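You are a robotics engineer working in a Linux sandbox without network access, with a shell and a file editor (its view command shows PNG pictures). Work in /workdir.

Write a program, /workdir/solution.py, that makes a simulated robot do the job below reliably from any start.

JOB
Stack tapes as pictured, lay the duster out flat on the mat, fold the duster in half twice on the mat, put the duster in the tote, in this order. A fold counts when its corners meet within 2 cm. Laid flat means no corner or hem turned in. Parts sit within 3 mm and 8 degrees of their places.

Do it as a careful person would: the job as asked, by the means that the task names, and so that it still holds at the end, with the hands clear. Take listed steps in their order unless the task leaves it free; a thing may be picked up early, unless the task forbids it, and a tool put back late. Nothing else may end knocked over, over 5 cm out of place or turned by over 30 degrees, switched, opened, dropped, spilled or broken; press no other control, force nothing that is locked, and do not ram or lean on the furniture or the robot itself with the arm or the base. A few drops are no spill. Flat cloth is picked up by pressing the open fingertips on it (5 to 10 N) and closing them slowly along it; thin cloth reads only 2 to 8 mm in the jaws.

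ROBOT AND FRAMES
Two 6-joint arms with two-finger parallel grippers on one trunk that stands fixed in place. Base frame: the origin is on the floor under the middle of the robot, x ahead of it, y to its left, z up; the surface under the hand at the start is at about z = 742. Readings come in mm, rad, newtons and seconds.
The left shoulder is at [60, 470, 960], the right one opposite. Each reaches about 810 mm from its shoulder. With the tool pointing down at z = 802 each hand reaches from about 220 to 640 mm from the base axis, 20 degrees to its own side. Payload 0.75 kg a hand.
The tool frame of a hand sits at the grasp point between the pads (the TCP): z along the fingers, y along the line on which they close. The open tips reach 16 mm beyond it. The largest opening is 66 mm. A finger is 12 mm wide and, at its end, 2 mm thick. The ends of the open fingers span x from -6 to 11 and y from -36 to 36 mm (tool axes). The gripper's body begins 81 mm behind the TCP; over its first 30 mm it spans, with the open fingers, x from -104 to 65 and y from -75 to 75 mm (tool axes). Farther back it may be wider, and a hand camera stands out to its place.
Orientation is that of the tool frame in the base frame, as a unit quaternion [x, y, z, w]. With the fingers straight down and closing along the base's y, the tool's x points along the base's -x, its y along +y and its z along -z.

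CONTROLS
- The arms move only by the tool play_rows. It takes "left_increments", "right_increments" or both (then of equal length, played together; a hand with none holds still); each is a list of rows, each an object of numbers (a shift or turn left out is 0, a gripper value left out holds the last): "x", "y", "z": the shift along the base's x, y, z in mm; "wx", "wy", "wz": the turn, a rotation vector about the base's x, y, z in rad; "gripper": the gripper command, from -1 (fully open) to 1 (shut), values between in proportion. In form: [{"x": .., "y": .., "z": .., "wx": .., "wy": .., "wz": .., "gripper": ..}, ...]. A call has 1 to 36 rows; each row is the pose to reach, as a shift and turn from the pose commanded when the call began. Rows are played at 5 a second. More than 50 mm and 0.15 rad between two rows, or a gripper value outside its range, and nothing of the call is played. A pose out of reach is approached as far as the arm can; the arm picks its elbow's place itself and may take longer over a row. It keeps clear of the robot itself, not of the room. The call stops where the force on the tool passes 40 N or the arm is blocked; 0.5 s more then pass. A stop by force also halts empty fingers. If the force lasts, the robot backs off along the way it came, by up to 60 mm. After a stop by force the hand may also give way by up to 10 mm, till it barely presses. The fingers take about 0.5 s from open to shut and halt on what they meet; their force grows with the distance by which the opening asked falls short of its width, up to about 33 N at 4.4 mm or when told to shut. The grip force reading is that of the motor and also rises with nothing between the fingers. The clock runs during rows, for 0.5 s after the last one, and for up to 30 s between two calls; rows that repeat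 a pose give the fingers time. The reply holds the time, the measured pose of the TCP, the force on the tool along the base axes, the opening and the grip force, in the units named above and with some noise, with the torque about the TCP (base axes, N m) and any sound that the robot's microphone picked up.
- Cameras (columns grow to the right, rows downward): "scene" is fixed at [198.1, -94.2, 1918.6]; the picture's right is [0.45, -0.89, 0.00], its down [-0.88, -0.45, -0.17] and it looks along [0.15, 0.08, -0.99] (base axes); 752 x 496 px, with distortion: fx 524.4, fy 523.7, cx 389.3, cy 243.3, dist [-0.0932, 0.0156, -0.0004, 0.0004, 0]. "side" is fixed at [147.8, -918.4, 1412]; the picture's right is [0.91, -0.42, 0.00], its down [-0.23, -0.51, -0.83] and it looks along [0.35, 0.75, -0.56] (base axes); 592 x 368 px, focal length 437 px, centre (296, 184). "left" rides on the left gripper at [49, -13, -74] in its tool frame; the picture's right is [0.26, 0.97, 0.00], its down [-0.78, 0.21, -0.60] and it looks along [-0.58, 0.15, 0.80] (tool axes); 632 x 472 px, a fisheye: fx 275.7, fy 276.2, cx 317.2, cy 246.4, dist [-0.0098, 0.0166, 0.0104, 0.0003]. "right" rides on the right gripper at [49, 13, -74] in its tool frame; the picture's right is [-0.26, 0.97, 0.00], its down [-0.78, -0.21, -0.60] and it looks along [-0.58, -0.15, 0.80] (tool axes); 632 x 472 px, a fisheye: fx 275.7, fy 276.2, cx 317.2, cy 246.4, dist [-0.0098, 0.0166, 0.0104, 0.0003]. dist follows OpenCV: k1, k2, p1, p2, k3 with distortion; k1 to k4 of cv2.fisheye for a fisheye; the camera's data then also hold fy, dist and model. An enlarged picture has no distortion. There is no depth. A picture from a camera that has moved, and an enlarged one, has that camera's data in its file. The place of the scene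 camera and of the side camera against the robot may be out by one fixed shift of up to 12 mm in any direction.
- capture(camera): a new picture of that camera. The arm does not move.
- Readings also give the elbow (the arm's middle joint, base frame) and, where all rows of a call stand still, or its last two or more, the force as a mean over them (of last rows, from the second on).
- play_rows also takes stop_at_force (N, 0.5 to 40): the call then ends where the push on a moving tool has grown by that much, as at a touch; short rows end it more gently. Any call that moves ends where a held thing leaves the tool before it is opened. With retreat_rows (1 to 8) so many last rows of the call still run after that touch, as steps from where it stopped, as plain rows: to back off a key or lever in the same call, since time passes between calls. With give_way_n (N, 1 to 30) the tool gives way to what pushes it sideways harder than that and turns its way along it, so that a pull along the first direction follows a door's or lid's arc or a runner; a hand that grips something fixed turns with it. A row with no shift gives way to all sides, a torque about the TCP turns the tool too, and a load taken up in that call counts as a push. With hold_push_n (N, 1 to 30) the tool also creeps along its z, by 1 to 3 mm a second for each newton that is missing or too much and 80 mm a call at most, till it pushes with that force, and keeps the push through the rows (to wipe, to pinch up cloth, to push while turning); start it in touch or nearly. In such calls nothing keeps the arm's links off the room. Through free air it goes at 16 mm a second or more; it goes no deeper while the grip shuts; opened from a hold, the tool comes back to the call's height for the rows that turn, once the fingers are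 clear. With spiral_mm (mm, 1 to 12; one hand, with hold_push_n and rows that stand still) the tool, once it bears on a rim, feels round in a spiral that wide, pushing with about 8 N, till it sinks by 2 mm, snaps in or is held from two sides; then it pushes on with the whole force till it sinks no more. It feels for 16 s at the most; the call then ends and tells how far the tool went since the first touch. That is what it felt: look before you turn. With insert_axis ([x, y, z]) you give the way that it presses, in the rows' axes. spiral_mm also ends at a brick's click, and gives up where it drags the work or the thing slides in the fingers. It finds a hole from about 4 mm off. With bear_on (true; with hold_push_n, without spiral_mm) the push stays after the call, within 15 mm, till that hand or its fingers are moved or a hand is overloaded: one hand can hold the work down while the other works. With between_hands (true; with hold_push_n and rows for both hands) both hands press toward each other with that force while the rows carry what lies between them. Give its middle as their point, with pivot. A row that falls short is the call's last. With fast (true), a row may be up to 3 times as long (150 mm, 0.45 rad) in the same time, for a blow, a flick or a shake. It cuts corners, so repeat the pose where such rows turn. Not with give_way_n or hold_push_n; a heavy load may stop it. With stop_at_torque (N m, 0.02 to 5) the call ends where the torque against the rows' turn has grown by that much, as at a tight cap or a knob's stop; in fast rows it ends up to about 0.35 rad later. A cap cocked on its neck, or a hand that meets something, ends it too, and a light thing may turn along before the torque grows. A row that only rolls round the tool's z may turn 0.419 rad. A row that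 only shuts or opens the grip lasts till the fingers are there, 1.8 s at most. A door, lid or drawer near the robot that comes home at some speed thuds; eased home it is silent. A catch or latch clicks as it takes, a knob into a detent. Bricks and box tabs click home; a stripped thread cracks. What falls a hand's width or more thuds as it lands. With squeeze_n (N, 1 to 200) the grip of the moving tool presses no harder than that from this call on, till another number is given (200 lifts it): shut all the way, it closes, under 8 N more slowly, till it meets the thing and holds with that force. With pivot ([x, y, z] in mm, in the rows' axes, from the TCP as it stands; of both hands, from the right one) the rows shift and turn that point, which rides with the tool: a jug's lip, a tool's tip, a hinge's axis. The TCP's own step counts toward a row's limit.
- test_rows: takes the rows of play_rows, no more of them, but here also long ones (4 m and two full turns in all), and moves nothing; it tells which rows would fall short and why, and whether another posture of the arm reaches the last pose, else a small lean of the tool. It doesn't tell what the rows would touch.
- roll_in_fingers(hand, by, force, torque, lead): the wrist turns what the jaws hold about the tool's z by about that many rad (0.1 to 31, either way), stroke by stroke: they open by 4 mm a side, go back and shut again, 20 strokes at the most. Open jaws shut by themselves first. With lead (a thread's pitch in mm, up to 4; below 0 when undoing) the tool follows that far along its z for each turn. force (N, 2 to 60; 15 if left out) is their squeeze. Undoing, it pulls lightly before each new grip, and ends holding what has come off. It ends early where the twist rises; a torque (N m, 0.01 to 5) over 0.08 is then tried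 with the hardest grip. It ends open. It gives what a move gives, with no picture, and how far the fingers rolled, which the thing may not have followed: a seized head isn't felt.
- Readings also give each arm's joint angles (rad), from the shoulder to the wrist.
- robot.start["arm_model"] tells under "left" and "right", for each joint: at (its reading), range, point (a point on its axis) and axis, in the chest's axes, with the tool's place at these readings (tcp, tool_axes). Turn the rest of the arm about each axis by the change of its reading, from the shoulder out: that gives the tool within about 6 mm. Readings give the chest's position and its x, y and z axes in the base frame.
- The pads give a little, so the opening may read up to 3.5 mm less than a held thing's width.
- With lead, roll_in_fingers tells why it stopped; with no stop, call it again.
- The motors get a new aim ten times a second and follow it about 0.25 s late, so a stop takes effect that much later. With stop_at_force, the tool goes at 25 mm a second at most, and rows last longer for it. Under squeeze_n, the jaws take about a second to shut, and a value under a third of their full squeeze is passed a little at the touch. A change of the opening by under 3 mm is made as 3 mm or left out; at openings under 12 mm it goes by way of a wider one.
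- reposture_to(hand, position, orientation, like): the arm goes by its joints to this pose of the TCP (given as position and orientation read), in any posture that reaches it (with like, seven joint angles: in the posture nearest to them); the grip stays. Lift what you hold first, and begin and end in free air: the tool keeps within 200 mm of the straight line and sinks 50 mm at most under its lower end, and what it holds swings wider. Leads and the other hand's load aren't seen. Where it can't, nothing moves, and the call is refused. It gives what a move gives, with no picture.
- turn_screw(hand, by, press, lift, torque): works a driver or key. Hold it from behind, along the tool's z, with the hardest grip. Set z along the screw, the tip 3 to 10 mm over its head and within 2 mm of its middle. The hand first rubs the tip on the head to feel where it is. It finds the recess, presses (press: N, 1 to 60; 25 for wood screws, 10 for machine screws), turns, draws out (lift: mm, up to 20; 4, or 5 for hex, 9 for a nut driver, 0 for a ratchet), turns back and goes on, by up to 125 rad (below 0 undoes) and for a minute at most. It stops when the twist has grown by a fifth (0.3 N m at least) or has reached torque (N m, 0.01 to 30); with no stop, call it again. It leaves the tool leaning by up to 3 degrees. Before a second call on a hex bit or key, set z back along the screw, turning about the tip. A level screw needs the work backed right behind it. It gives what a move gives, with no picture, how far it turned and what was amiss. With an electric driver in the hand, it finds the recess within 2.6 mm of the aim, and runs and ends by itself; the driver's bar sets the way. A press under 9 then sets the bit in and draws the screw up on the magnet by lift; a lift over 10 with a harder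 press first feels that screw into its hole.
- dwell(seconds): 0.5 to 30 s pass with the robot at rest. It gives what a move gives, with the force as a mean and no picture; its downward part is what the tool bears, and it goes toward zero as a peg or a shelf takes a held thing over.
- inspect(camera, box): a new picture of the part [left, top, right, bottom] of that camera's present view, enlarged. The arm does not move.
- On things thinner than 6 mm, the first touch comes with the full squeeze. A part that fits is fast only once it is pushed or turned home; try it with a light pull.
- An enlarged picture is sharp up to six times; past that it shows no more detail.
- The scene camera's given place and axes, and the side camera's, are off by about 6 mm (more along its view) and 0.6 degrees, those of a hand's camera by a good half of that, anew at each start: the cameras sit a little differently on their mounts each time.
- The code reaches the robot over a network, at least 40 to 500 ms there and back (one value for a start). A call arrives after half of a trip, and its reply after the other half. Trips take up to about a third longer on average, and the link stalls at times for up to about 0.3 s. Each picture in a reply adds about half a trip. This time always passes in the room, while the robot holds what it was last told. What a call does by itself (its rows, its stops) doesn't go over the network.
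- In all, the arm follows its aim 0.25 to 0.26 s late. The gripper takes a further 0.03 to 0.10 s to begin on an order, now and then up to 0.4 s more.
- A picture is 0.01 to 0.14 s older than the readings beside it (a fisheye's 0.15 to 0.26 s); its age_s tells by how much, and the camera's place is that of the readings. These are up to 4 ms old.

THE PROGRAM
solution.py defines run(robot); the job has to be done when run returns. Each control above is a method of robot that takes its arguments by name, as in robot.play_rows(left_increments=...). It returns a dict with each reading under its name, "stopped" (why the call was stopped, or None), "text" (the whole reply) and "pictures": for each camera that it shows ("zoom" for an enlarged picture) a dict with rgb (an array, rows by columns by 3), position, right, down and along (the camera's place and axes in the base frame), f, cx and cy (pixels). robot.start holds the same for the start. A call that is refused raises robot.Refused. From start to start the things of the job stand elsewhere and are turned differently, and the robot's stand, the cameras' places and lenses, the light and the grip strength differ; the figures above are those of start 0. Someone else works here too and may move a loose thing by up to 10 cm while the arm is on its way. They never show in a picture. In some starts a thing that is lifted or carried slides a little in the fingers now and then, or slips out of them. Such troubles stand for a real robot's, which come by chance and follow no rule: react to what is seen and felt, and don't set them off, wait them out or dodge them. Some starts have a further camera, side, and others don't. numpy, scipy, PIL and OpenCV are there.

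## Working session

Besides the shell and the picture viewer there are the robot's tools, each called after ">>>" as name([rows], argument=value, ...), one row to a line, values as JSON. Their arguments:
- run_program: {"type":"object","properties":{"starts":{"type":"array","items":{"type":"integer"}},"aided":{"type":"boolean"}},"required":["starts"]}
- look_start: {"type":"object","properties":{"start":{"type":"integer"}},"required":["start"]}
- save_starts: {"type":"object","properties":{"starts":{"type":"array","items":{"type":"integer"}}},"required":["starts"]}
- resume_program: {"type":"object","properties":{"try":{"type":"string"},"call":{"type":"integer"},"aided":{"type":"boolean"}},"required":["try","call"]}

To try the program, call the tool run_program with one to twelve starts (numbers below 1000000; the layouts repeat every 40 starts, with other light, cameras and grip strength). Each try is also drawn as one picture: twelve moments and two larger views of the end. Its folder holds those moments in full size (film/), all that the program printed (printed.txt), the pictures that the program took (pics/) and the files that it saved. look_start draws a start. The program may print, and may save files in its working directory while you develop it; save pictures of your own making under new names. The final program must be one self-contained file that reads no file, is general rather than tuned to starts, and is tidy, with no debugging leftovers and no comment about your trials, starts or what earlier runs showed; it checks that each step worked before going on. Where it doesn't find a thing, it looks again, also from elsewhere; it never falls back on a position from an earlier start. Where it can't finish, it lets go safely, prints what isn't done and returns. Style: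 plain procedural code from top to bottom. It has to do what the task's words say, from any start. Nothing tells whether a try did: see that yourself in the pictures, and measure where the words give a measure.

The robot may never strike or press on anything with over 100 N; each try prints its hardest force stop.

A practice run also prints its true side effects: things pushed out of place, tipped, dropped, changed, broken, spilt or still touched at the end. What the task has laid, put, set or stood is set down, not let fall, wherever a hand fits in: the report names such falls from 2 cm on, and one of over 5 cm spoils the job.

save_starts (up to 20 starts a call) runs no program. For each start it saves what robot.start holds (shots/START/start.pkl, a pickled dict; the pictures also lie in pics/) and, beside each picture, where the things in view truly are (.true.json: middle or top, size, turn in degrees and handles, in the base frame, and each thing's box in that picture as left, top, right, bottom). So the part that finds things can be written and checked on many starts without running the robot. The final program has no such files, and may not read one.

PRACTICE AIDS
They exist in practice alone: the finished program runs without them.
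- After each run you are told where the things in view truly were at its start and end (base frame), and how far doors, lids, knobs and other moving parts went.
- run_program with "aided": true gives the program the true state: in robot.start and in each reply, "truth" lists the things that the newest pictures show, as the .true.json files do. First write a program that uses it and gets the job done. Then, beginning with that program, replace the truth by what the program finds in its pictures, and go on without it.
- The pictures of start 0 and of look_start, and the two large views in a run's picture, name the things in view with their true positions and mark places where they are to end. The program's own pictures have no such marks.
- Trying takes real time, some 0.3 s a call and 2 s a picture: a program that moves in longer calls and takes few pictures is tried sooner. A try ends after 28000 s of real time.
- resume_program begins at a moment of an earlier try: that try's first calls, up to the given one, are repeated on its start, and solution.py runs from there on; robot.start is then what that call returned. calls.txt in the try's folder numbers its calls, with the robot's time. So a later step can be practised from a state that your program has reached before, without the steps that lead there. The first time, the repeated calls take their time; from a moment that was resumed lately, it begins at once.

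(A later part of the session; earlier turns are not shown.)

View /workdir/tmp/m.png

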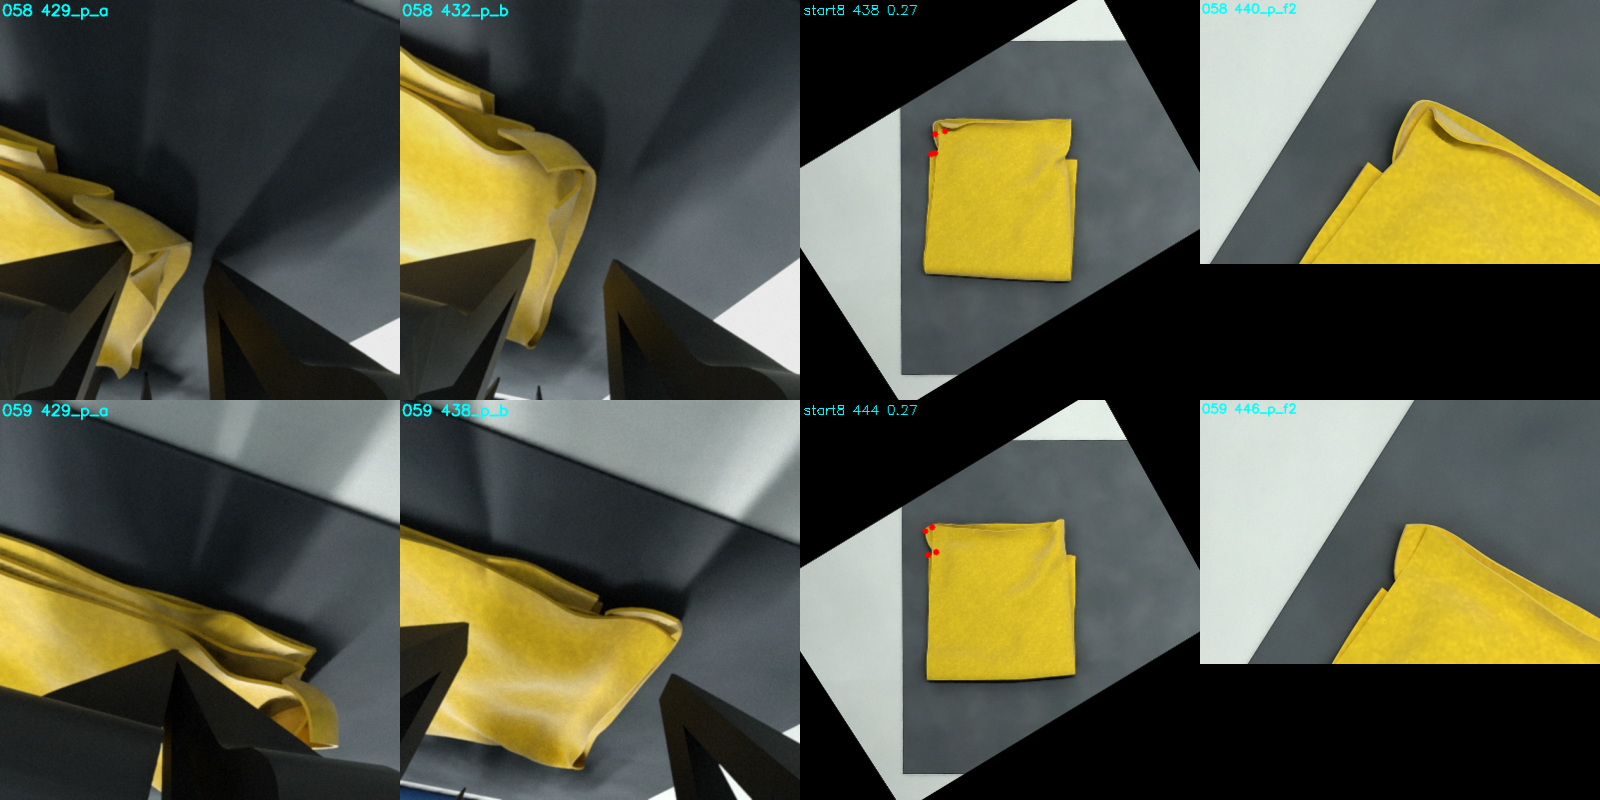

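```bash
cd /workdir && wc -l src/*.py && cat src/a_head.py src/b_geom.py src/c_arm.py
```

```text
   40 src/a_head.py
  173 src/b_geom.py
  215 src/c_arm.py
  186 src/d_calib.py
   95 src/dev.py
  350 src/e_tapes.py
  119 src/f_cloth.py
  197 src/g_grip.py
  190 src/h_spread.py
  191 src/i_fold.py
 1756 total
"""Stack four tape rolls on the tote's peg, spread the duster, fold it twice and put it in the tote.

Lengths are mm, angles rad. A pose is a pair (position, rotation matrix). The mat is the common
reference: the scene camera and both arms are calibrated against its edges, and all places below
are in that frame unless they are called "read" (as the motors report them).
"""
import cv2
import numpy as np
from scipy.ndimage import gaussian_filter1d, map_coordinates, minimum_filter1d
from scipy.optimize import least_squares, minimize
from scipy.spatial.transform import Rotation

HANDS = ("left", "right")
OTHER = {"left": "right", "right": "left"}
SIDE = {"left": 1.0, "right": -1.0}
UP = np.array([0.0, 0.0, 1.0])

TABLE_Z, MAT_Z = 740.0, 742.0
MAT_HALF = np.array([180.0, 190.0])
TOTE_HALF, TOTE_FLOOR_Z, TOTE_RIM_Z = np.array([160.0, 115.0]), 744.0, 765.0
PEG_OFFSET, PEG_TOP_Z, PEG_TOP_RADIUS = 116.0, 824.0, 11.3
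TAPE_ORDER = ("black", "red", "green", "yellow")        # from the bottom up, as the leaflet pictures it
TAPE_RADIUS, TAPE_HEIGHT, CORE_RADIUS = 29.0, 19.0, 17.6
DUSTER_SIDE = 316.0
UPPER_ARM, FOREARM, WRIST_TO_TCP = 305.9, 300.0, 199.7
OPENING = 66.0
BODY_FRONT_X, BODY_TOP_Z = 175.0, 835.0
GRIPPER_HULL = np.array([(x, side * y, z) for side in (-1, 1) for x, y, z in
                         ((65, 78, -81), (-20, 78, -81), (-109, 35, -81), (75, 20, -70), (10, 55, -55), (60, 60, -150))])
GRIP_SPAN, GRIP_MARGIN = 36.0, 8.0      # the opening for cloth, and how far outside its edge the outer finger lands
TAB = 14.0                              # how far a held edge falls beyond the fingers when they let go
TIP = np.array([5.0, 0.0, 16.0])        # midway between the fingertips, in the tool frame

state = {}


class Unfinished(Exception):
    """A step cannot be completed."""


# ---------------------------------------------------------------- geometry

def unit(v):
    v = np.asarray(v, float)
    return v / np.maximum(np.linalg.norm(v, axis=-1, keepdims=True), 1e-9)


def norm(v):
    return np.linalg.norm(v, axis=-1)


def turn(rotvec):
    return cv2.Rodrigues(np.asarray(rotvec, float))[0]


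def turn_between(start, end):
    return Rotation.from_matrix(end @ start.T).as_rotvec()


def wrap(angle, period=2 * np.pi):
    return (angle + period / 2) % period - period / 2


def bearing(v):
    return np.arctan2(v[1], v[0])


def heading(yaw):
    return np.array([np.cos(yaw), np.sin(yaw)])


def across(v):
    """The plane vector turned a quarter turn to the left."""
    return np.array([-v[1], v[0]])


def at(xy, z):
    return np.array([xy[0], xy[1], z], float)


def tool(yaw, lean=0.0, toward=None):
    """Fingers pointing down and closing across the bearing yaw, then leaned toward a bearing (yaw if none)."""
    upright = np.column_stack([at(-heading(yaw), 0), at(across(heading(yaw)), 0), -UP])
    return turn(at(-lean * across(heading(yaw if toward is None else toward)), 0)) @ upright


def tilt_of(rotation):
    """The rotation vector by which a tool leans from pointing straight down."""
    axis = np.cross(-UP, rotation[:, 2])
    return unit(axis) * np.arctan2(norm(axis), -rotation[2, 2])


def yaw_of(rotation):
    """The yaw of a tool rotation once its lean is taken out."""
    return bearing(-(turn(-tilt_of(rotation)) @ rotation)[:2, 0])


def tip_pose(point, rotation):
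    """The tool pose that has its fingertips at point."""
    return np.asarray(point, float) - rotation @ TIP, rotation


def line(start, end, count):
    return list(np.linspace(start, end, count + 1)[1:])


def blend(start, end, share):
    return (start[0] + share * (end[0] - start[0]),
            turn(share * turn_between(start[1], end[1])) @ start[1])


# ---------------------------------------------------------------- cameras

def given_pose(pic):
    u, _, v = np.linalg.svd(np.column_stack([pic["right"], pic["down"], pic["along"]]))
    return np.array(pic["position"], float), u @ v


def project(pic, points, pose=None):
    """Pixels at which points appear."""
    place, axes = pose or pic["pose"]
    x, y, z = ((np.atleast_2d(points) - place) @ axes).T
    if pic.get("model") == "fisheye":
        radius = np.maximum(np.hypot(x, y), 1e-9)
        angle = np.arctan2(radius, z)
        scale = angle * np.polyval(np.r_[pic["dist"][::-1], 1], angle ** 2) / radius
        x, y = x * scale, y * scale
    else:
        x, y = x / np.maximum(z, 1), y / np.maximum(z, 1)
        if "dist" in pic:
            k1, k2, p1, p2, k3 = pic["dist"]
            r2 = np.minimum(x * x + y * y, 2.0)
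            scale = 1 + r2 * (k1 + r2 * (k2 + r2 * k3))
            x, y = (x * scale + 2 * p1 * x * y + p2 * (r2 + 2 * x * x),
                    y * scale + 2 * p2 * x * y + p1 * (r2 + 2 * y * y))
    return np.column_stack([pic["f"] * x + pic["cx"], pic.get("fy", pic["f"]) * y + pic["cy"]])


def sample(image, pixels):
    """Values of a one-channel image at pixels (..., 2); NaN outside it."""
    return map_coordinates(image, [pixels[..., 1], pixels[..., 0]], order=1, cval=np.nan)


def smooth(image, sigma):
    return cv2.GaussianBlur(image.astype(np.float32), (0, 0), sigma)


def plan_view(pic, middle, half, z, step):
    """The picture redrawn on the level z: rows run along x, columns along y, step mm a pixel.

    Returns the colours (negative where the picture ends) and the place of pixel (0, 0)."""
    half = np.broadcast_to(half, 2)
    origin = np.asarray(middle, float)[:2] - half
    x, y = np.meshgrid(*[origin[i] + step * np.arange(int(2 * half[i] / step) + 1) for i in (0, 1)], indexing="ij")
    pixels = project(pic, np.column_stack([x.ravel(), y.ravel(), np.full(x.size, z)]))
    pixels = pixels.reshape(*x.shape, 2).astype(np.float32)
    colours = cv2.remap(pic["rgb"].astype(np.float32), pixels, None, cv2.INTER_LINEAR, borderValue=(-1, -1, -1))
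    return colours, origin


def edge_normals(pic, points, tangents, outward, pose):
    """Pixels of points on an edge and the picture's unit normals there, pointing outward."""
    pixels = project(pic, points, pose)
    along = unit(project(pic, points + 0.1 * tangents, pose) - pixels)
    normals = np.column_stack([along[:, 1], -along[:, 0]])
    sense = np.sign(((project(pic, points + 0.1 * outward, pose) - pixels) * normals).sum(1))
    return pixels, normals * sense[:, None]


def strongest_steps(pixels, normals, width, strength):
    """Where, within width pixels along each normal, strength(lines of pixels) peaks, and how high."""
    offsets = np.arange(-width - 3, width + 3.01, 0.5)
    score = np.nan_to_num(strength(pixels[:, None] + offsets[None, :, None] * normals[:, None]))
    best = np.clip(score.argmax(1), 1, score.shape[1] - 2)
    before, peak, after = (score[np.arange(len(best)), best + i] for i in (-1, 0, 1))
    shift = np.clip(0.5 * (before - after) / np.minimum(before - 2 * peak + after, -1e-6), -1, 1)
    return pixels + (offsets[6:-6][best] + 0.5 * shift)[:, None] * normals, peak


def rise(values):
    """The growth over one pixel along the lines that strongest_steps samples."""
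    return values[:, 7:-5] - values[:, 5:-7]


def edge_misfit(pic, edge, pose):
    points, pixels, normals = edge
    return ((project(pic, points, pose) - pixels) * normals).sum(1)


def look(camera):
    """A new picture, with the camera's calibrated pose under "pose"."""
    pic = dict(state["robot"].capture(camera=camera)["pictures"][camera])
    if camera in HANDS:
        pic["given"], pic["read"] = given_pose(pic), read_pose(camera)
        pic["joints"] = joint_axes(camera, pic["read"])
        pic["pose"] = hand_camera_pose(pic, state["errors"][camera])
    else:
        pic["pose"] = state.get("scene_pose") or given_pose(pic)
    return pic


def look_closely(middle, radius):
    """An enlarged scene picture of all that lies within radius of the point middle."""
    scene = state["scene"]
    ring = [middle + at(radius * heading(a), 0) for a in np.linspace(0, 2 * np.pi, 16)]
    pixels = project(scene, np.array(ring))
    size = scene["rgb"].shape[1::-1]
    box = np.r_[np.clip(pixels.min(0), 0, size), np.clip(pixels.max(0), 0, size)]
    pic = dict(state["robot"].inspect(camera="scene", box=[int(v) for v in box])["pictures"]["zoom"])
    pic["pose"] = state["scene_pose"]
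    return pic


# ---------------------------------------------------------------- the arms

def read_pose(hand):
    reading = state["reading"]
    return (np.array(reading[hand + "_position"], float),
            Rotation.from_quat(reading[hand + "_orientation"]).as_matrix())


def grip_width(hand):
    return state["reading"][hand + "_grip_width"]


def upper_arm_angles(hand, pose):
    """Wrist place from the shoulder and the upper arm's angle over the level, elbow up."""
    wrist = pose[0] - WRIST_TO_TCP * pose[1][:, 2] - state["shoulder"][hand]
    span = norm(wrist)
    bend = np.arccos(np.clip((UPPER_ARM ** 2 + span ** 2 - FOREARM ** 2) / (2 * UPPER_ARM * span), -1, 1))
    return wrist, np.arcsin(wrist[2] / span) + bend


def joint_axes(hand, pose):
    """A point on each joint's axis and the axis, from the shoulder out."""
    shoulder = state["shoulder"][hand]
    wrist, slope = upper_arm_angles(hand, pose)
    out = unit(wrist[:2])
    level = at(across(out), 0)
    elbow = UPPER_ARM * at(np.cos(slope) * out, np.sin(slope))
    forearm = unit(wrist - elbow)
    pitch = unit(np.cross(forearm, pose[1][:, 2]) + 0.01 * level)
    return [(shoulder, UP), (shoulder, level), (shoulder + elbow, level), (shoulder + wrist, forearm),
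            (shoulder + wrist, pitch * np.sign(pitch @ level)), (shoulder + wrist, pose[1][:, 2])]


def arm_error(joints, errors):
    """The rigid move (rotation, shift) from where the hand is read to where it is.

    errors: six joint offsets, the turn and shift of the arm's foot, the shift and turn of the camera."""
    rotation, shift = np.eye(3), np.zeros(3)
    turns = [(point, axis * angle) for (point, axis), angle in zip(joints, errors[:6])]
    for point, rotvec in turns[::-1] + [(joints[0][0], errors[6:9])]:
        step = turn(rotvec)
        rotation, shift = step @ rotation, step @ (shift - point) + point
    return rotation, shift + errors[9:12]


def mounted(pose, errors):
    return pose[0] + pose[1] @ errors[12:15], pose[1] @ turn(errors[15:18])


def hand_camera_pose(pic, errors):
    rotation, shift = arm_error(pic["joints"], errors)
    place, axes = mounted(pic["given"], errors)
    return rotation @ place + shift, rotation @ axes


def where(hand):
    """The hand's true pose."""
    pose = read_pose(hand)
    rotation, shift = arm_error(joint_axes(hand, pose), state["errors"][hand])
    return rotation @ pose[0] + shift, rotation @ pose[1]


def tip(hand):
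    place, rotation = where(hand)
    return place + rotation @ TIP


def as_read(hand, pose):
    """What the motors read when the hand is truly at pose."""
    guess = pose
    for _ in range(2):
        rotation, shift = arm_error(joint_axes(hand, guess), state["errors"][hand])
        guess = rotation.T @ (pose[0] - shift), rotation.T @ pose[1]
    return guess


def in_reach(hand, pose, spare=0.0):
    wrist, slope = upper_arm_angles(hand, as_read(hand, pose))
    return 170 < norm(wrist[:2]) and norm(wrist) < 588 - spare and slope > 0.19


def outward(hand, point):
    """The bearing of point from the hand's shoulder."""
    return bearing(np.asarray(point)[:2] - state["shoulder"][hand][:2])


def least_lean(hand, point, yaw, toward=None, most=0.8, spare=0.0):
    """The smallest lean with which the fingertips reach point, or None."""
    for lean in np.arange(0, most + 0.01, 0.04):
        if in_reach(hand, tip_pose(point, tool(yaw, lean, toward)), spare):
            return lean
    return None


def leaning(hand, point, rotation):
    """The pose with the fingertips at point in this rotation, leaned outward as far as it takes to reach."""
    axis = at(-across(heading(outward(hand, point))), 0)
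    for lean in np.arange(0, 1.3, 0.04):
        pose = tip_pose(point, turn(lean * axis) @ rotation)
        if in_reach(hand, pose, 4):
            break
    return pose


def reaching(hand, point, yaw=None, lean=0.0):
    """The pose with the fingertips at point that leans outward by lean, or by as much more as it takes."""
    toward = outward(hand, point)
    return leaning(hand, point, tool(toward if yaw is None else yaw, lean, toward))


# ---------------------------------------------------------------- moving

def grip_value(width):
    return float(np.clip(1 - 2 * width / OPENING, -1, 1))


def play(paths, widths=None, **options):
    """Play the paths (hand: one true pose a row). widths: hand: opening, one for all rows or one a row."""
    count = len(next(iter(paths.values())))
    rows = []
    for index in range(count):
        last = rows[-1][1] if rows else state["aim"]
        poses = {hand: as_read(hand, path[index]) for hand, path in paths.items()}
        parts = 1 + int(max(max(norm(poses[hand][0] - last[hand][0]) / 49, norm(turn_between(last[hand][1], poses[hand][1])) / 0.147)
                            for hand in paths))
        rows += [(index, {hand: blend(last[hand], poses[hand], (part + 1) / parts) for hand in paths}) for part in range(parts)]
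    for first in range(0, len(rows), 36):
        arguments = {hand + "_increments": [] for hand in paths}
        for index, poses in rows[first:first + 36]:
            for hand, pose in poses.items():
                place, rotation = state["aim"][hand]
                row = dict(zip(("x", "y", "z", "wx", "wy", "wz"), np.r_[pose[0] - place, turn_between(rotation, pose[1])].tolist()))
                if widths and hand in widths:
                    row["gripper"] = grip_value(np.broadcast_to(widths[hand], count)[index])
                arguments[hand + "_increments"].append(row)
        state["reading"] = state["robot"].play_rows(**arguments, **options)
        stopped = state["reading"]["stopped"] or "out of reach" in state["reading"]["text"]
        for hand in paths:
            state["aim"][hand] = read_pose(hand) if stopped or "hold_push_n" in options else poses[hand]
        if stopped:
            return False
    return True


def aimed(hand):
    """The true pose that the hand was last sent to."""
    pose = state["aim"][hand]
    rotation, shift = arm_error(joint_axes(hand, pose), state["errors"][hand])
    return rotation @ pose[0] + shift, rotation @ pose[1]


def move(routes, step=35.0, rest=0, widths=None, **options):
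    """Take the hands through their poses (hand: list of poses) together, step mm a row at most.

    The wrist turns the way that keeps it off its end stops."""
    def spelled_out(hand, pose):
        ahead = outward(hand, pose[0])
        return np.r_[pose[0], tilt_of(pose[1]), ahead + wrap(yaw_of(pose[1]) - ahead)]

    paths = {hand: [spelled_out(hand, aimed(hand))] for hand in routes}
    for leg in range(max(len(route) for route in routes.values())):
        ends = {hand: spelled_out(hand, route[min(leg, len(route) - 1)]) for hand, route in routes.items()}
        ways = [ends[hand] - paths[hand][-1] for hand in routes]
        count = int(max(max(norm(way[:3]) / step, norm(way[3:]) / 0.12) for way in ways)) + 1
        for hand in routes:
            paths[hand] += line(paths[hand][-1], ends[hand], count)
    return play({hand: [(row[:3], turn(row[3:6]) @ tool(row[6])) for row in path[1:] + path[-1:] * rest]
                 for hand, path in paths.items()}, widths, **options)


def trust_reading(hand, share=1.0):
    """Take the hand's present lag behind its command as lasting, so that the next move makes up for it."""
    state["aim"][hand] = blend(state["aim"][hand], read_pose(hand), share)


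def settle(poses, tolerance=1.5, height_tolerance=4.0, tries=4):
    """Correct the hands (hand: pose) until friction leaves them close to these poses."""
    for _ in range(tries):
        off = {hand: where(hand)[0] - pose[0] for hand, pose in poses.items()}
        late = [hand for hand in poses if norm(off[hand][:2]) > tolerance or abs(off[hand][2]) > height_tolerance]
        if not late:
            break
        for hand in late:
            trust_reading(hand)
        move({hand: [poses[hand]] for hand in late}, rest=1)


def set_grip(widths, rows=2, **options):
    return play({hand: [aimed(hand)] * rows for hand in widths}, widths, **options)


def raised(pose, height):
    return pose[0] + height * UP, pose[1]


def parked(hand):
    """A pose beside the work, out of the scene camera's way."""
    return np.array([300.0, 540.0 * SIDE[hand] - 40, 1000.0]), tool(0.0)


def park(hands=HANDS):
    routes = {}
    for hand in hands:
        place, rotation = aimed(hand)
        if norm(place - parked(hand)[0]) > 40:
            over = place + rotation @ TIP
            clear = reaching(hand, at(over, max(over[2], 890)), yaw_of(rotation))
            routes[hand] = [clear, parked(hand)]
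    close = norm(tip("left") - tip("right")) < 420
    for group in [[hand] for hand in sorted(routes, key=lambda hand: tip(hand)[0])] if close else [list(routes)] * bool(routes):
        move({hand: routes[hand] for hand in group}, step=45, widths={hand: OPENING for hand in group})
        for hand in group:
            trust_reading(hand, 0.7)
```

```bash
cd /workdir && cat src/f_cloth.py src/g_grip.py
```

```text
# ---------------------------------------------------------------- seeing the duster

def yellowness(colours):
    red, green, blue = np.moveaxis(colours, -1, 0)
    return (np.minimum(red, 1.15 * green) - blue) / (np.maximum(red, green) + 20) * (green > 0.5 * red)


def cloth_outline(pic, middle, half, z=MAT_Z + 2, least_area=6000):
    """The outline of the largest yellow patch, anticlockwise with a point every mm, or None."""
    colours, origin = plan_view(pic, middle, half, z, 1.0)
    mask = (smooth(yellowness(colours), 0.8) > 0.3).astype(np.uint8)
    mask = cv2.morphologyEx(mask, cv2.MORPH_OPEN, np.ones((3, 3), np.uint8))
    contours = cv2.findContours(mask, cv2.RETR_EXTERNAL, cv2.CHAIN_APPROX_NONE)[0]
    if not contours or max(map(cv2.contourArea, contours)) < least_area:
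        return None
    points = max(contours, key=cv2.contourArea)[:, 0, ::-1] + origin
    if cv2.contourArea(points.astype(np.float32), True) < 0:
        points = points[::-1]
    points = gaussian_filter1d(points, 1.2, axis=0, mode="wrap")
    closed = np.vstack([points, points[:1]])
    run = np.r_[0, np.cumsum(norm(np.diff(closed, axis=0)))]
    return np.column_stack([np.interp(np.arange(0, run[-1], 1.0), run, closed[:, i]) for i in (0, 1)])


def see_duster():
    """Clear the view and return the duster's outline."""
    park()
    for camera in ("scene", "scene", "left", "right"):
        rough = cloth_outline(look(camera), on_mat(0, 60), (280, 600))
        if rough is None:
            continue
        middle = (rough.min(0) + rough.max(0)) / 2
        radius = norm(rough - middle).max() + 25
        pic = look_closely(at(middle, MAT_Z), radius)
        outline = cloth_outline(pic, middle, radius)
        if outline is not None:
            log_cloth(pic, outline)  # DEV
            return outline
    raise Unfinished("the duster was not found")


def openness(outline):
    """The share of the whole duster's area that the outline holds."""
    return cv2.contourArea(outline.astype(np.float32)) / DUSTER_SIDE ** 2


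def angles_along(outline, span):
    """The inner angle at each point of the outline, between the points span mm before and after it."""
    before, after = np.roll(outline, span, 0) - outline, np.roll(outline, -span, 0) - outline
    return (bearing(before.T) - bearing(after.T)) % (2 * np.pi)


def find_corners(outline, widest=2.2):
    """Indices of the outline's convex corners."""
    angles = angles_along(outline, 14)
    return np.flatnonzero((angles < widest) & (angles == minimum_filter1d(angles, 25, mode="wrap")))


def stretch(outline, first, last):
    """The part of the outline from one index to another."""
    return np.roll(outline, -first, 0)[:(last - first) % len(outline) + 1]


def bulge(points):
    """How far points stray from the line between the first and the last."""
    return abs((points - points[0]) @ across(unit(points[-1] - points[0]))).max()


def fit_box(outline):
    """The corners, anticlockwise, where the four main sides of a roughly oblong outline meet."""
    corners = cv2.boxPoints(cv2.minAreaRect(outline.astype(np.float32))).astype(float)
    corners = corners if cv2.contourArea(corners.astype(np.float32), True) > 0 else corners[::-1]
    for _ in range(2):
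        ends = [norm(outline - corner).argmin() for corner in corners]
        lines = []
        for first, last in zip(ends, np.roll(ends, -1)):
            side = stretch(outline, first, last)
            side = side[len(side) // 7:len(side) - len(side) // 7]
            if len(side) < 20:
                return corners
            lines.append(cv2.fitLine(side.astype(np.float32), cv2.DIST_HUBER, 0, 0.01, 0.01).reshape(2, 2))
        for k in range(4):
            (way, point), (next_way, next_point) = lines[k - 1], lines[k]
            if abs(across(next_way) @ way) > 0.5:
                corners[k] = point + way * (across(next_way) @ (next_point - point)) / (across(next_way) @ way)
    return corners


def box_misfit(outline, corners):
    """How far the outline stays from each corner, and how far it strays from the sides."""
    polygon = corners.astype(np.float32)
    strays = [abs(cv2.pointPolygonTest(polygon, (float(x), float(y)), True)) for x, y in outline[::3]]
    return np.array([norm(outline - corner).min() for corner in corners]), max(strays)


def from_mat(points):
    """Places in the mat's own axes."""
    middle, yaw = state["mat"]
    return (np.asarray(points)[..., :2] - middle) @ np.array([heading(yaw), across(heading(yaw))]).T


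def sides_of(corners):
    return norm(np.roll(corners, -1, 0) - corners)


def overhang(points):
    """How far points lie outside the mat."""
    return (abs(from_mat(points)) - MAT_HALF).max()


def lies_flat(outline, tolerance):
    """Whether the outline is the whole square on the mat, with every corner out."""
    corners = fit_box(outline)
    gaps, stray = box_misfit(outline, corners)
    note('flat? open %.3f' % openness(outline), 'sides', sides_of(corners), 'gaps', gaps, 'stray %.1f' % stray, 'at', from_mat(corners).round().tolist())  # DEV
    return (openness(outline) > 0.95 and sides_of(corners).min() > 0.965 * DUSTER_SIDE and gaps.max() < tolerance and stray < tolerance
            and overhang(corners) < 8)


# ---------------------------------------------------------------- taking hold of the duster

def clear_of_body(pose):
    """Whether the gripper keeps clear of the plate on which the arms stand."""
    points = pose[0] + GRIPPER_HULL @ pose[1].T
    return not ((points[:, 0] < BODY_FRONT_X + 18) & (points[:, 2] < BODY_TOP_Z + 12)).any()


def nearest():
    """The least x on the mat at which a hem can be taken, clear of the robot's body and of the mat's rim."""
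    return max(-154, BODY_FRONT_X + 105 - state["mat"][0][0])


def spot_at(outline, index, freedom=0.8):
    """A place just inside the outline, the bearing that leads inward there, and how far a grip may turn from it."""
    point, before, after = (outline[(index + step) % len(outline)] for step in (0, -28, 28))
    inward = unit(unit(before - point) + unit(after - point) + 0.5 * across(unit(after - before)))
    return point + (17 if freedom > 0.6 else 10) * inward, bearing(inward), freedom


def plan_grip(hand, outline, spot, wanted=None, top_only=False):
    """The best way for the hand to take the cloth at a spot: (cost, place, rotation, inward direction), or None.

    The fingers straddle the edge and take every layer; with top_only both stand on the cloth and take one."""
    anchor, middle, freedom = spot
    polygon, options = outline.astype(np.float32), []
    for angle in middle + np.linspace(-freedom, freedom, 9):
        way = heading(angle)
        depth = next((d for d in range(40) if cv2.pointPolygonTest(polygon, tuple(anchor - d * way), False) < 0), 40)
        place = anchor + (GRIP_SPAN / 2 + (5 if top_only else -GRIP_MARGIN) - depth) * way
        yaw = outward(hand, place) + wrap(angle + np.pi / 2 - outward(hand, place), np.pi)
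        lean = least_lean(hand, at(place, MAT_Z), yaw, most=0.72, spare=12)
        on_table = from_mat(place)[0] > -MAT_HALF[0] - 5
        if lean is not None and on_table and clear_of_body(tip_pose(at(place, MAT_Z), turn(at(-0.08 * across(way), 0)) @ tool(yaw, lean))):
            options.append((lean + 0.4 * abs(wrap(angle - (middle if wanted is None else wanted))), place, tool(yaw, lean), way))
    return min(options, key=lambda option: option[0]) if options else None


def holds_cloth(hands):
    return all(1.0 < grip_width(hand) < 20 for hand in hands)


def roll_of(hand):
    """The slope of the line between the two fingertips."""
    return np.arcsin(where(hand)[1][2, 1])


def press(rolls, push, rows=3):
    """Press the fingertips on the cloth at these slopes; returns each hand's slope and height."""
    paths = {}
    for hand, roll in rolls.items():
        place, rotation = aimed(hand)
        axis = unit(np.cross(rotation[:, 1], UP))
        paths[hand] = [tip_pose(place + rotation @ TIP, turn(np.clip(roll - roll_of(hand), -0.14, 0.14) * axis) @ rotation)] * rows
    play(paths, hold_push_n=push, insert_axis=[0, 0, -1])
    return {hand: np.array([roll_of(hand), tip(hand)[2]]) for hand in rolls}


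def bed_fingers(hands, push=7.0):
    """Rock the pressing hands to find the slope at which they sink lowest, where both fingertips bear."""
    rolls = {hand: 0.0 for hand in hands}
    press(rolls, push, 7)
    for _ in range(2):
        up, down = (press({hand: rolls[hand] + rock for hand in hands}, push) for rock in (0.065, -0.065))
        shifts = {hand: (up[hand][0] + down[hand][0]) / 2 - (up[hand][1] - down[hand][1]) / grip_width(hand) - rolls[hand] for hand in hands}
        rolls = {hand: rolls[hand] + np.clip(shifts[hand], -0.07, 0.07) for hand in hands}
        note('bed', {h: (np.degrees([up[h][0], down[h][0], rolls[h]]).round(1).tolist(), round(float(up[h][1]), 2), round(float(down[h][1]), 2)) for h in hands})  # DEV
        if max(map(abs, shifts.values())) < 0.04:
            break
    for _ in range(3):
        press(rolls, push)
        if max(abs(roll_of(hand) - rolls[hand]) for hand in hands) < 0.01:
            break


def hover(grips):
    """Bring the open fingertips over their places (hand: (xy, rotation))."""
    routes = {}
    for hand, (xy, rotation) in grips.items():
        above = at(xy - 90 * rotation[:2, 2], MAT_Z + 150)
        routes[hand] = [leaning(hand, above, rotation), leaning(hand, at(xy, MAT_Z + 60), rotation)]
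    return move(routes, rest=1, widths={hand: GRIP_SPAN for hand in grips})


def touch_down(grips):
    """Lower the fingertips onto their places (hand: (xy, rotation)) and bed them; tells whether they got there."""
    for height in (32, 15, 1):
        for hand in grips:
            trust_reading(hand)
        if not move({hand: [tip_pose(at(xy, MAT_Z + height), rotation)] for hand, (xy, rotation) in grips.items()}, step=12):
            return False
    for hand in grips: show(hand, 'near %s' % (tip(hand) - at(grips[hand][0], MAT_Z)))  # DEV
    bed_fingers(grips)
    return True


def shut_and_lift(hands):
    """Shut the fingers and raise the hands clear; tells whether every hand has the cloth."""
    set_grip({hand: 0.0 for hand in hands}, 1)
    move({hand: [leaning(hand, aimed(hand)[0] + aimed(hand)[1] @ TIP + DEV.get('lift', 45) * UP, aimed(hand)[1])] for hand in hands}, step=12, rest=1)
    for hand in hands:
        trust_reading(hand)
        show(hand, 'lifted')  # DEV
    return holds_cloth(hands)


def pinch_up(hands):
    """Close the pressing fingers slowly, which gathers the top layer, and lift."""
    openings = np.linspace(GRIP_SPAN - 4, 12, 5)
    for first in range(0, 5, 2):
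        if play({hand: [aimed(hand)] * (5 - first) for hand in hands}, {hand: openings[first:] for hand in hands}):
            break
    for hand in hands: show(hand, 'pinched')  # DEV
    return shut_and_lift(hands)


def outer_finger(hand, way):
    """The tip of the finger that lies against the direction way."""
    closing = where(hand)[1][:, 1]
    return tip(hand) - np.sign(closing[:2] @ way) * grip_width(hand) / 2 * closing


def sweep_up(inward):
    """While one finger pins the cloth, the other sweeps up every layer of its edge (hand: direction into the cloth); then lift."""
    starts = {hand: (outer_finger(hand, way), where(hand)[1]) for hand, way in inward.items()}
    trace = {hand: [] for hand in inward}  # DEV
    for share in np.arange(1, 7) / 6:
        opening, paths = GRIP_SPAN + share * (12 - GRIP_SPAN), {}
        for hand, way in inward.items():
            start, rotation = starts[hand]
            rolled = turn(at(-0.15 * share * across(way), 0)) @ rotation
            outer = at(start[:2] + share * (GRIP_SPAN - 8) * way, outer_finger(hand, way)[2])
            paths[hand] = [tip_pose(outer + np.sign(rolled[:2, 1] @ way) * opening / 2 * rolled[:, 1], rolled)] * 3
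        play(paths, {hand: opening for hand in inward}, hold_push_n=4, insert_axis=[0, 0, -1])
        for hand, way in inward.items(): d = outer_finger(hand, way) - starts[hand][0]; trace[hand].append('%.0f/%.1f' % (d[:2] @ way, d[2]))  # DEV
    note('swept', trace)  # DEV
    return shut_and_lift(inward)


def take(plans, all_layers=False):
    """Carry out planned grips (hand: plan); tells whether every hand has the cloth."""
    grips = {hand: plan[1:3] for hand, plan in plans.items()}
    all_layers = all_layers or DEV.get('sweep') and not DEV.pop('top', 0)  # DEV
    note('take', {h: (from_mat(p[1]).round().tolist(), round(float(np.degrees(bearing(p[3])))), round(float(norm(tilt_of(p[2]))), 2)) for h, p in plans.items()}, 'all' * bool(all_layers))  # DEV
    if not (hover(grips) and touch_down(grips)):
        return False
    return sweep_up({hand: plan[3] for hand, plan in plans.items()}) if all_layers else pinch_up(plans)


def hand_yaw(hand):
    """The hand's yaw, counted from its arm's bearing so that it tells how far the wrist is wound."""
    place, rotation = aimed(hand)
    return outward(hand, place) + wrap(yaw_of(rotation) - outward(hand, place))


def carry(routes, yaws, step=25.0, rest=0):
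    """Take the fingertips through points (hand: list), turning the hands evenly to yaws; tells whether they still hold."""
    poses = {}
    for hand, points in routes.items():
        start = hand_yaw(hand)
        poses[hand] = []
        for point, share in zip(points, np.arange(1, len(points) + 1) / len(points)):
            twist = np.clip(start + share * (yaws[hand] - start) - outward(hand, point), -2.6, 2.6)
            poses[hand].append(reaching(hand, point, outward(hand, point) + twist))
    move(poses, step, rest)
    return holds_cloth(routes)


def release(hands=HANDS):
    """Open the fingers slowly and draw the hands back, up and apart."""
    openings = np.linspace(14, 30, 3)
    play({hand: [aimed(hand)] * len(openings) for hand in hands}, {hand: openings for hand in hands})
    routes = {}
    for hand in hands:
        place, rotation = aimed(hand)
        point = place + rotation @ TIP
        away = 45 * unit((point - tip(OTHER[hand]))[:2]) * (len(hands) > 1)
        routes[hand] = [leaning(hand, point + 60 * UP, rotation), leaning(hand, point + at(away - 70 * rotation[:2, 2], 130), rotation)]
    move(routes, 20)


def give_up(hands=HANDS):
    """Set down whatever the hands still hold and let go of it."""
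    note('GIVE UP', {h: grip_width(h) for h in hands})  # DEV
    holding = [hand for hand in hands if 0.3 < grip_width(hand) < 20 and tip(hand)[2] > MAT_Z + 15]
    empty = [hand for hand in hands if hand not in holding]
    if empty:
        release(empty)
    if holding:
        park(empty)
        middle = np.mean([tip(hand) for hand in holding], axis=0)
        shift = at((on_mat(nearest() + 80, 0)[0], 0) - middle[:2], 0) * (middle[2] > MAT_Z + 100)
        carry({hand: [tip(hand) + shift, at(tip(hand) + shift, MAT_Z + 18)] for hand in holding}, {hand: hand_yaw(hand) for hand in holding})
        release(holding)
    return False
```

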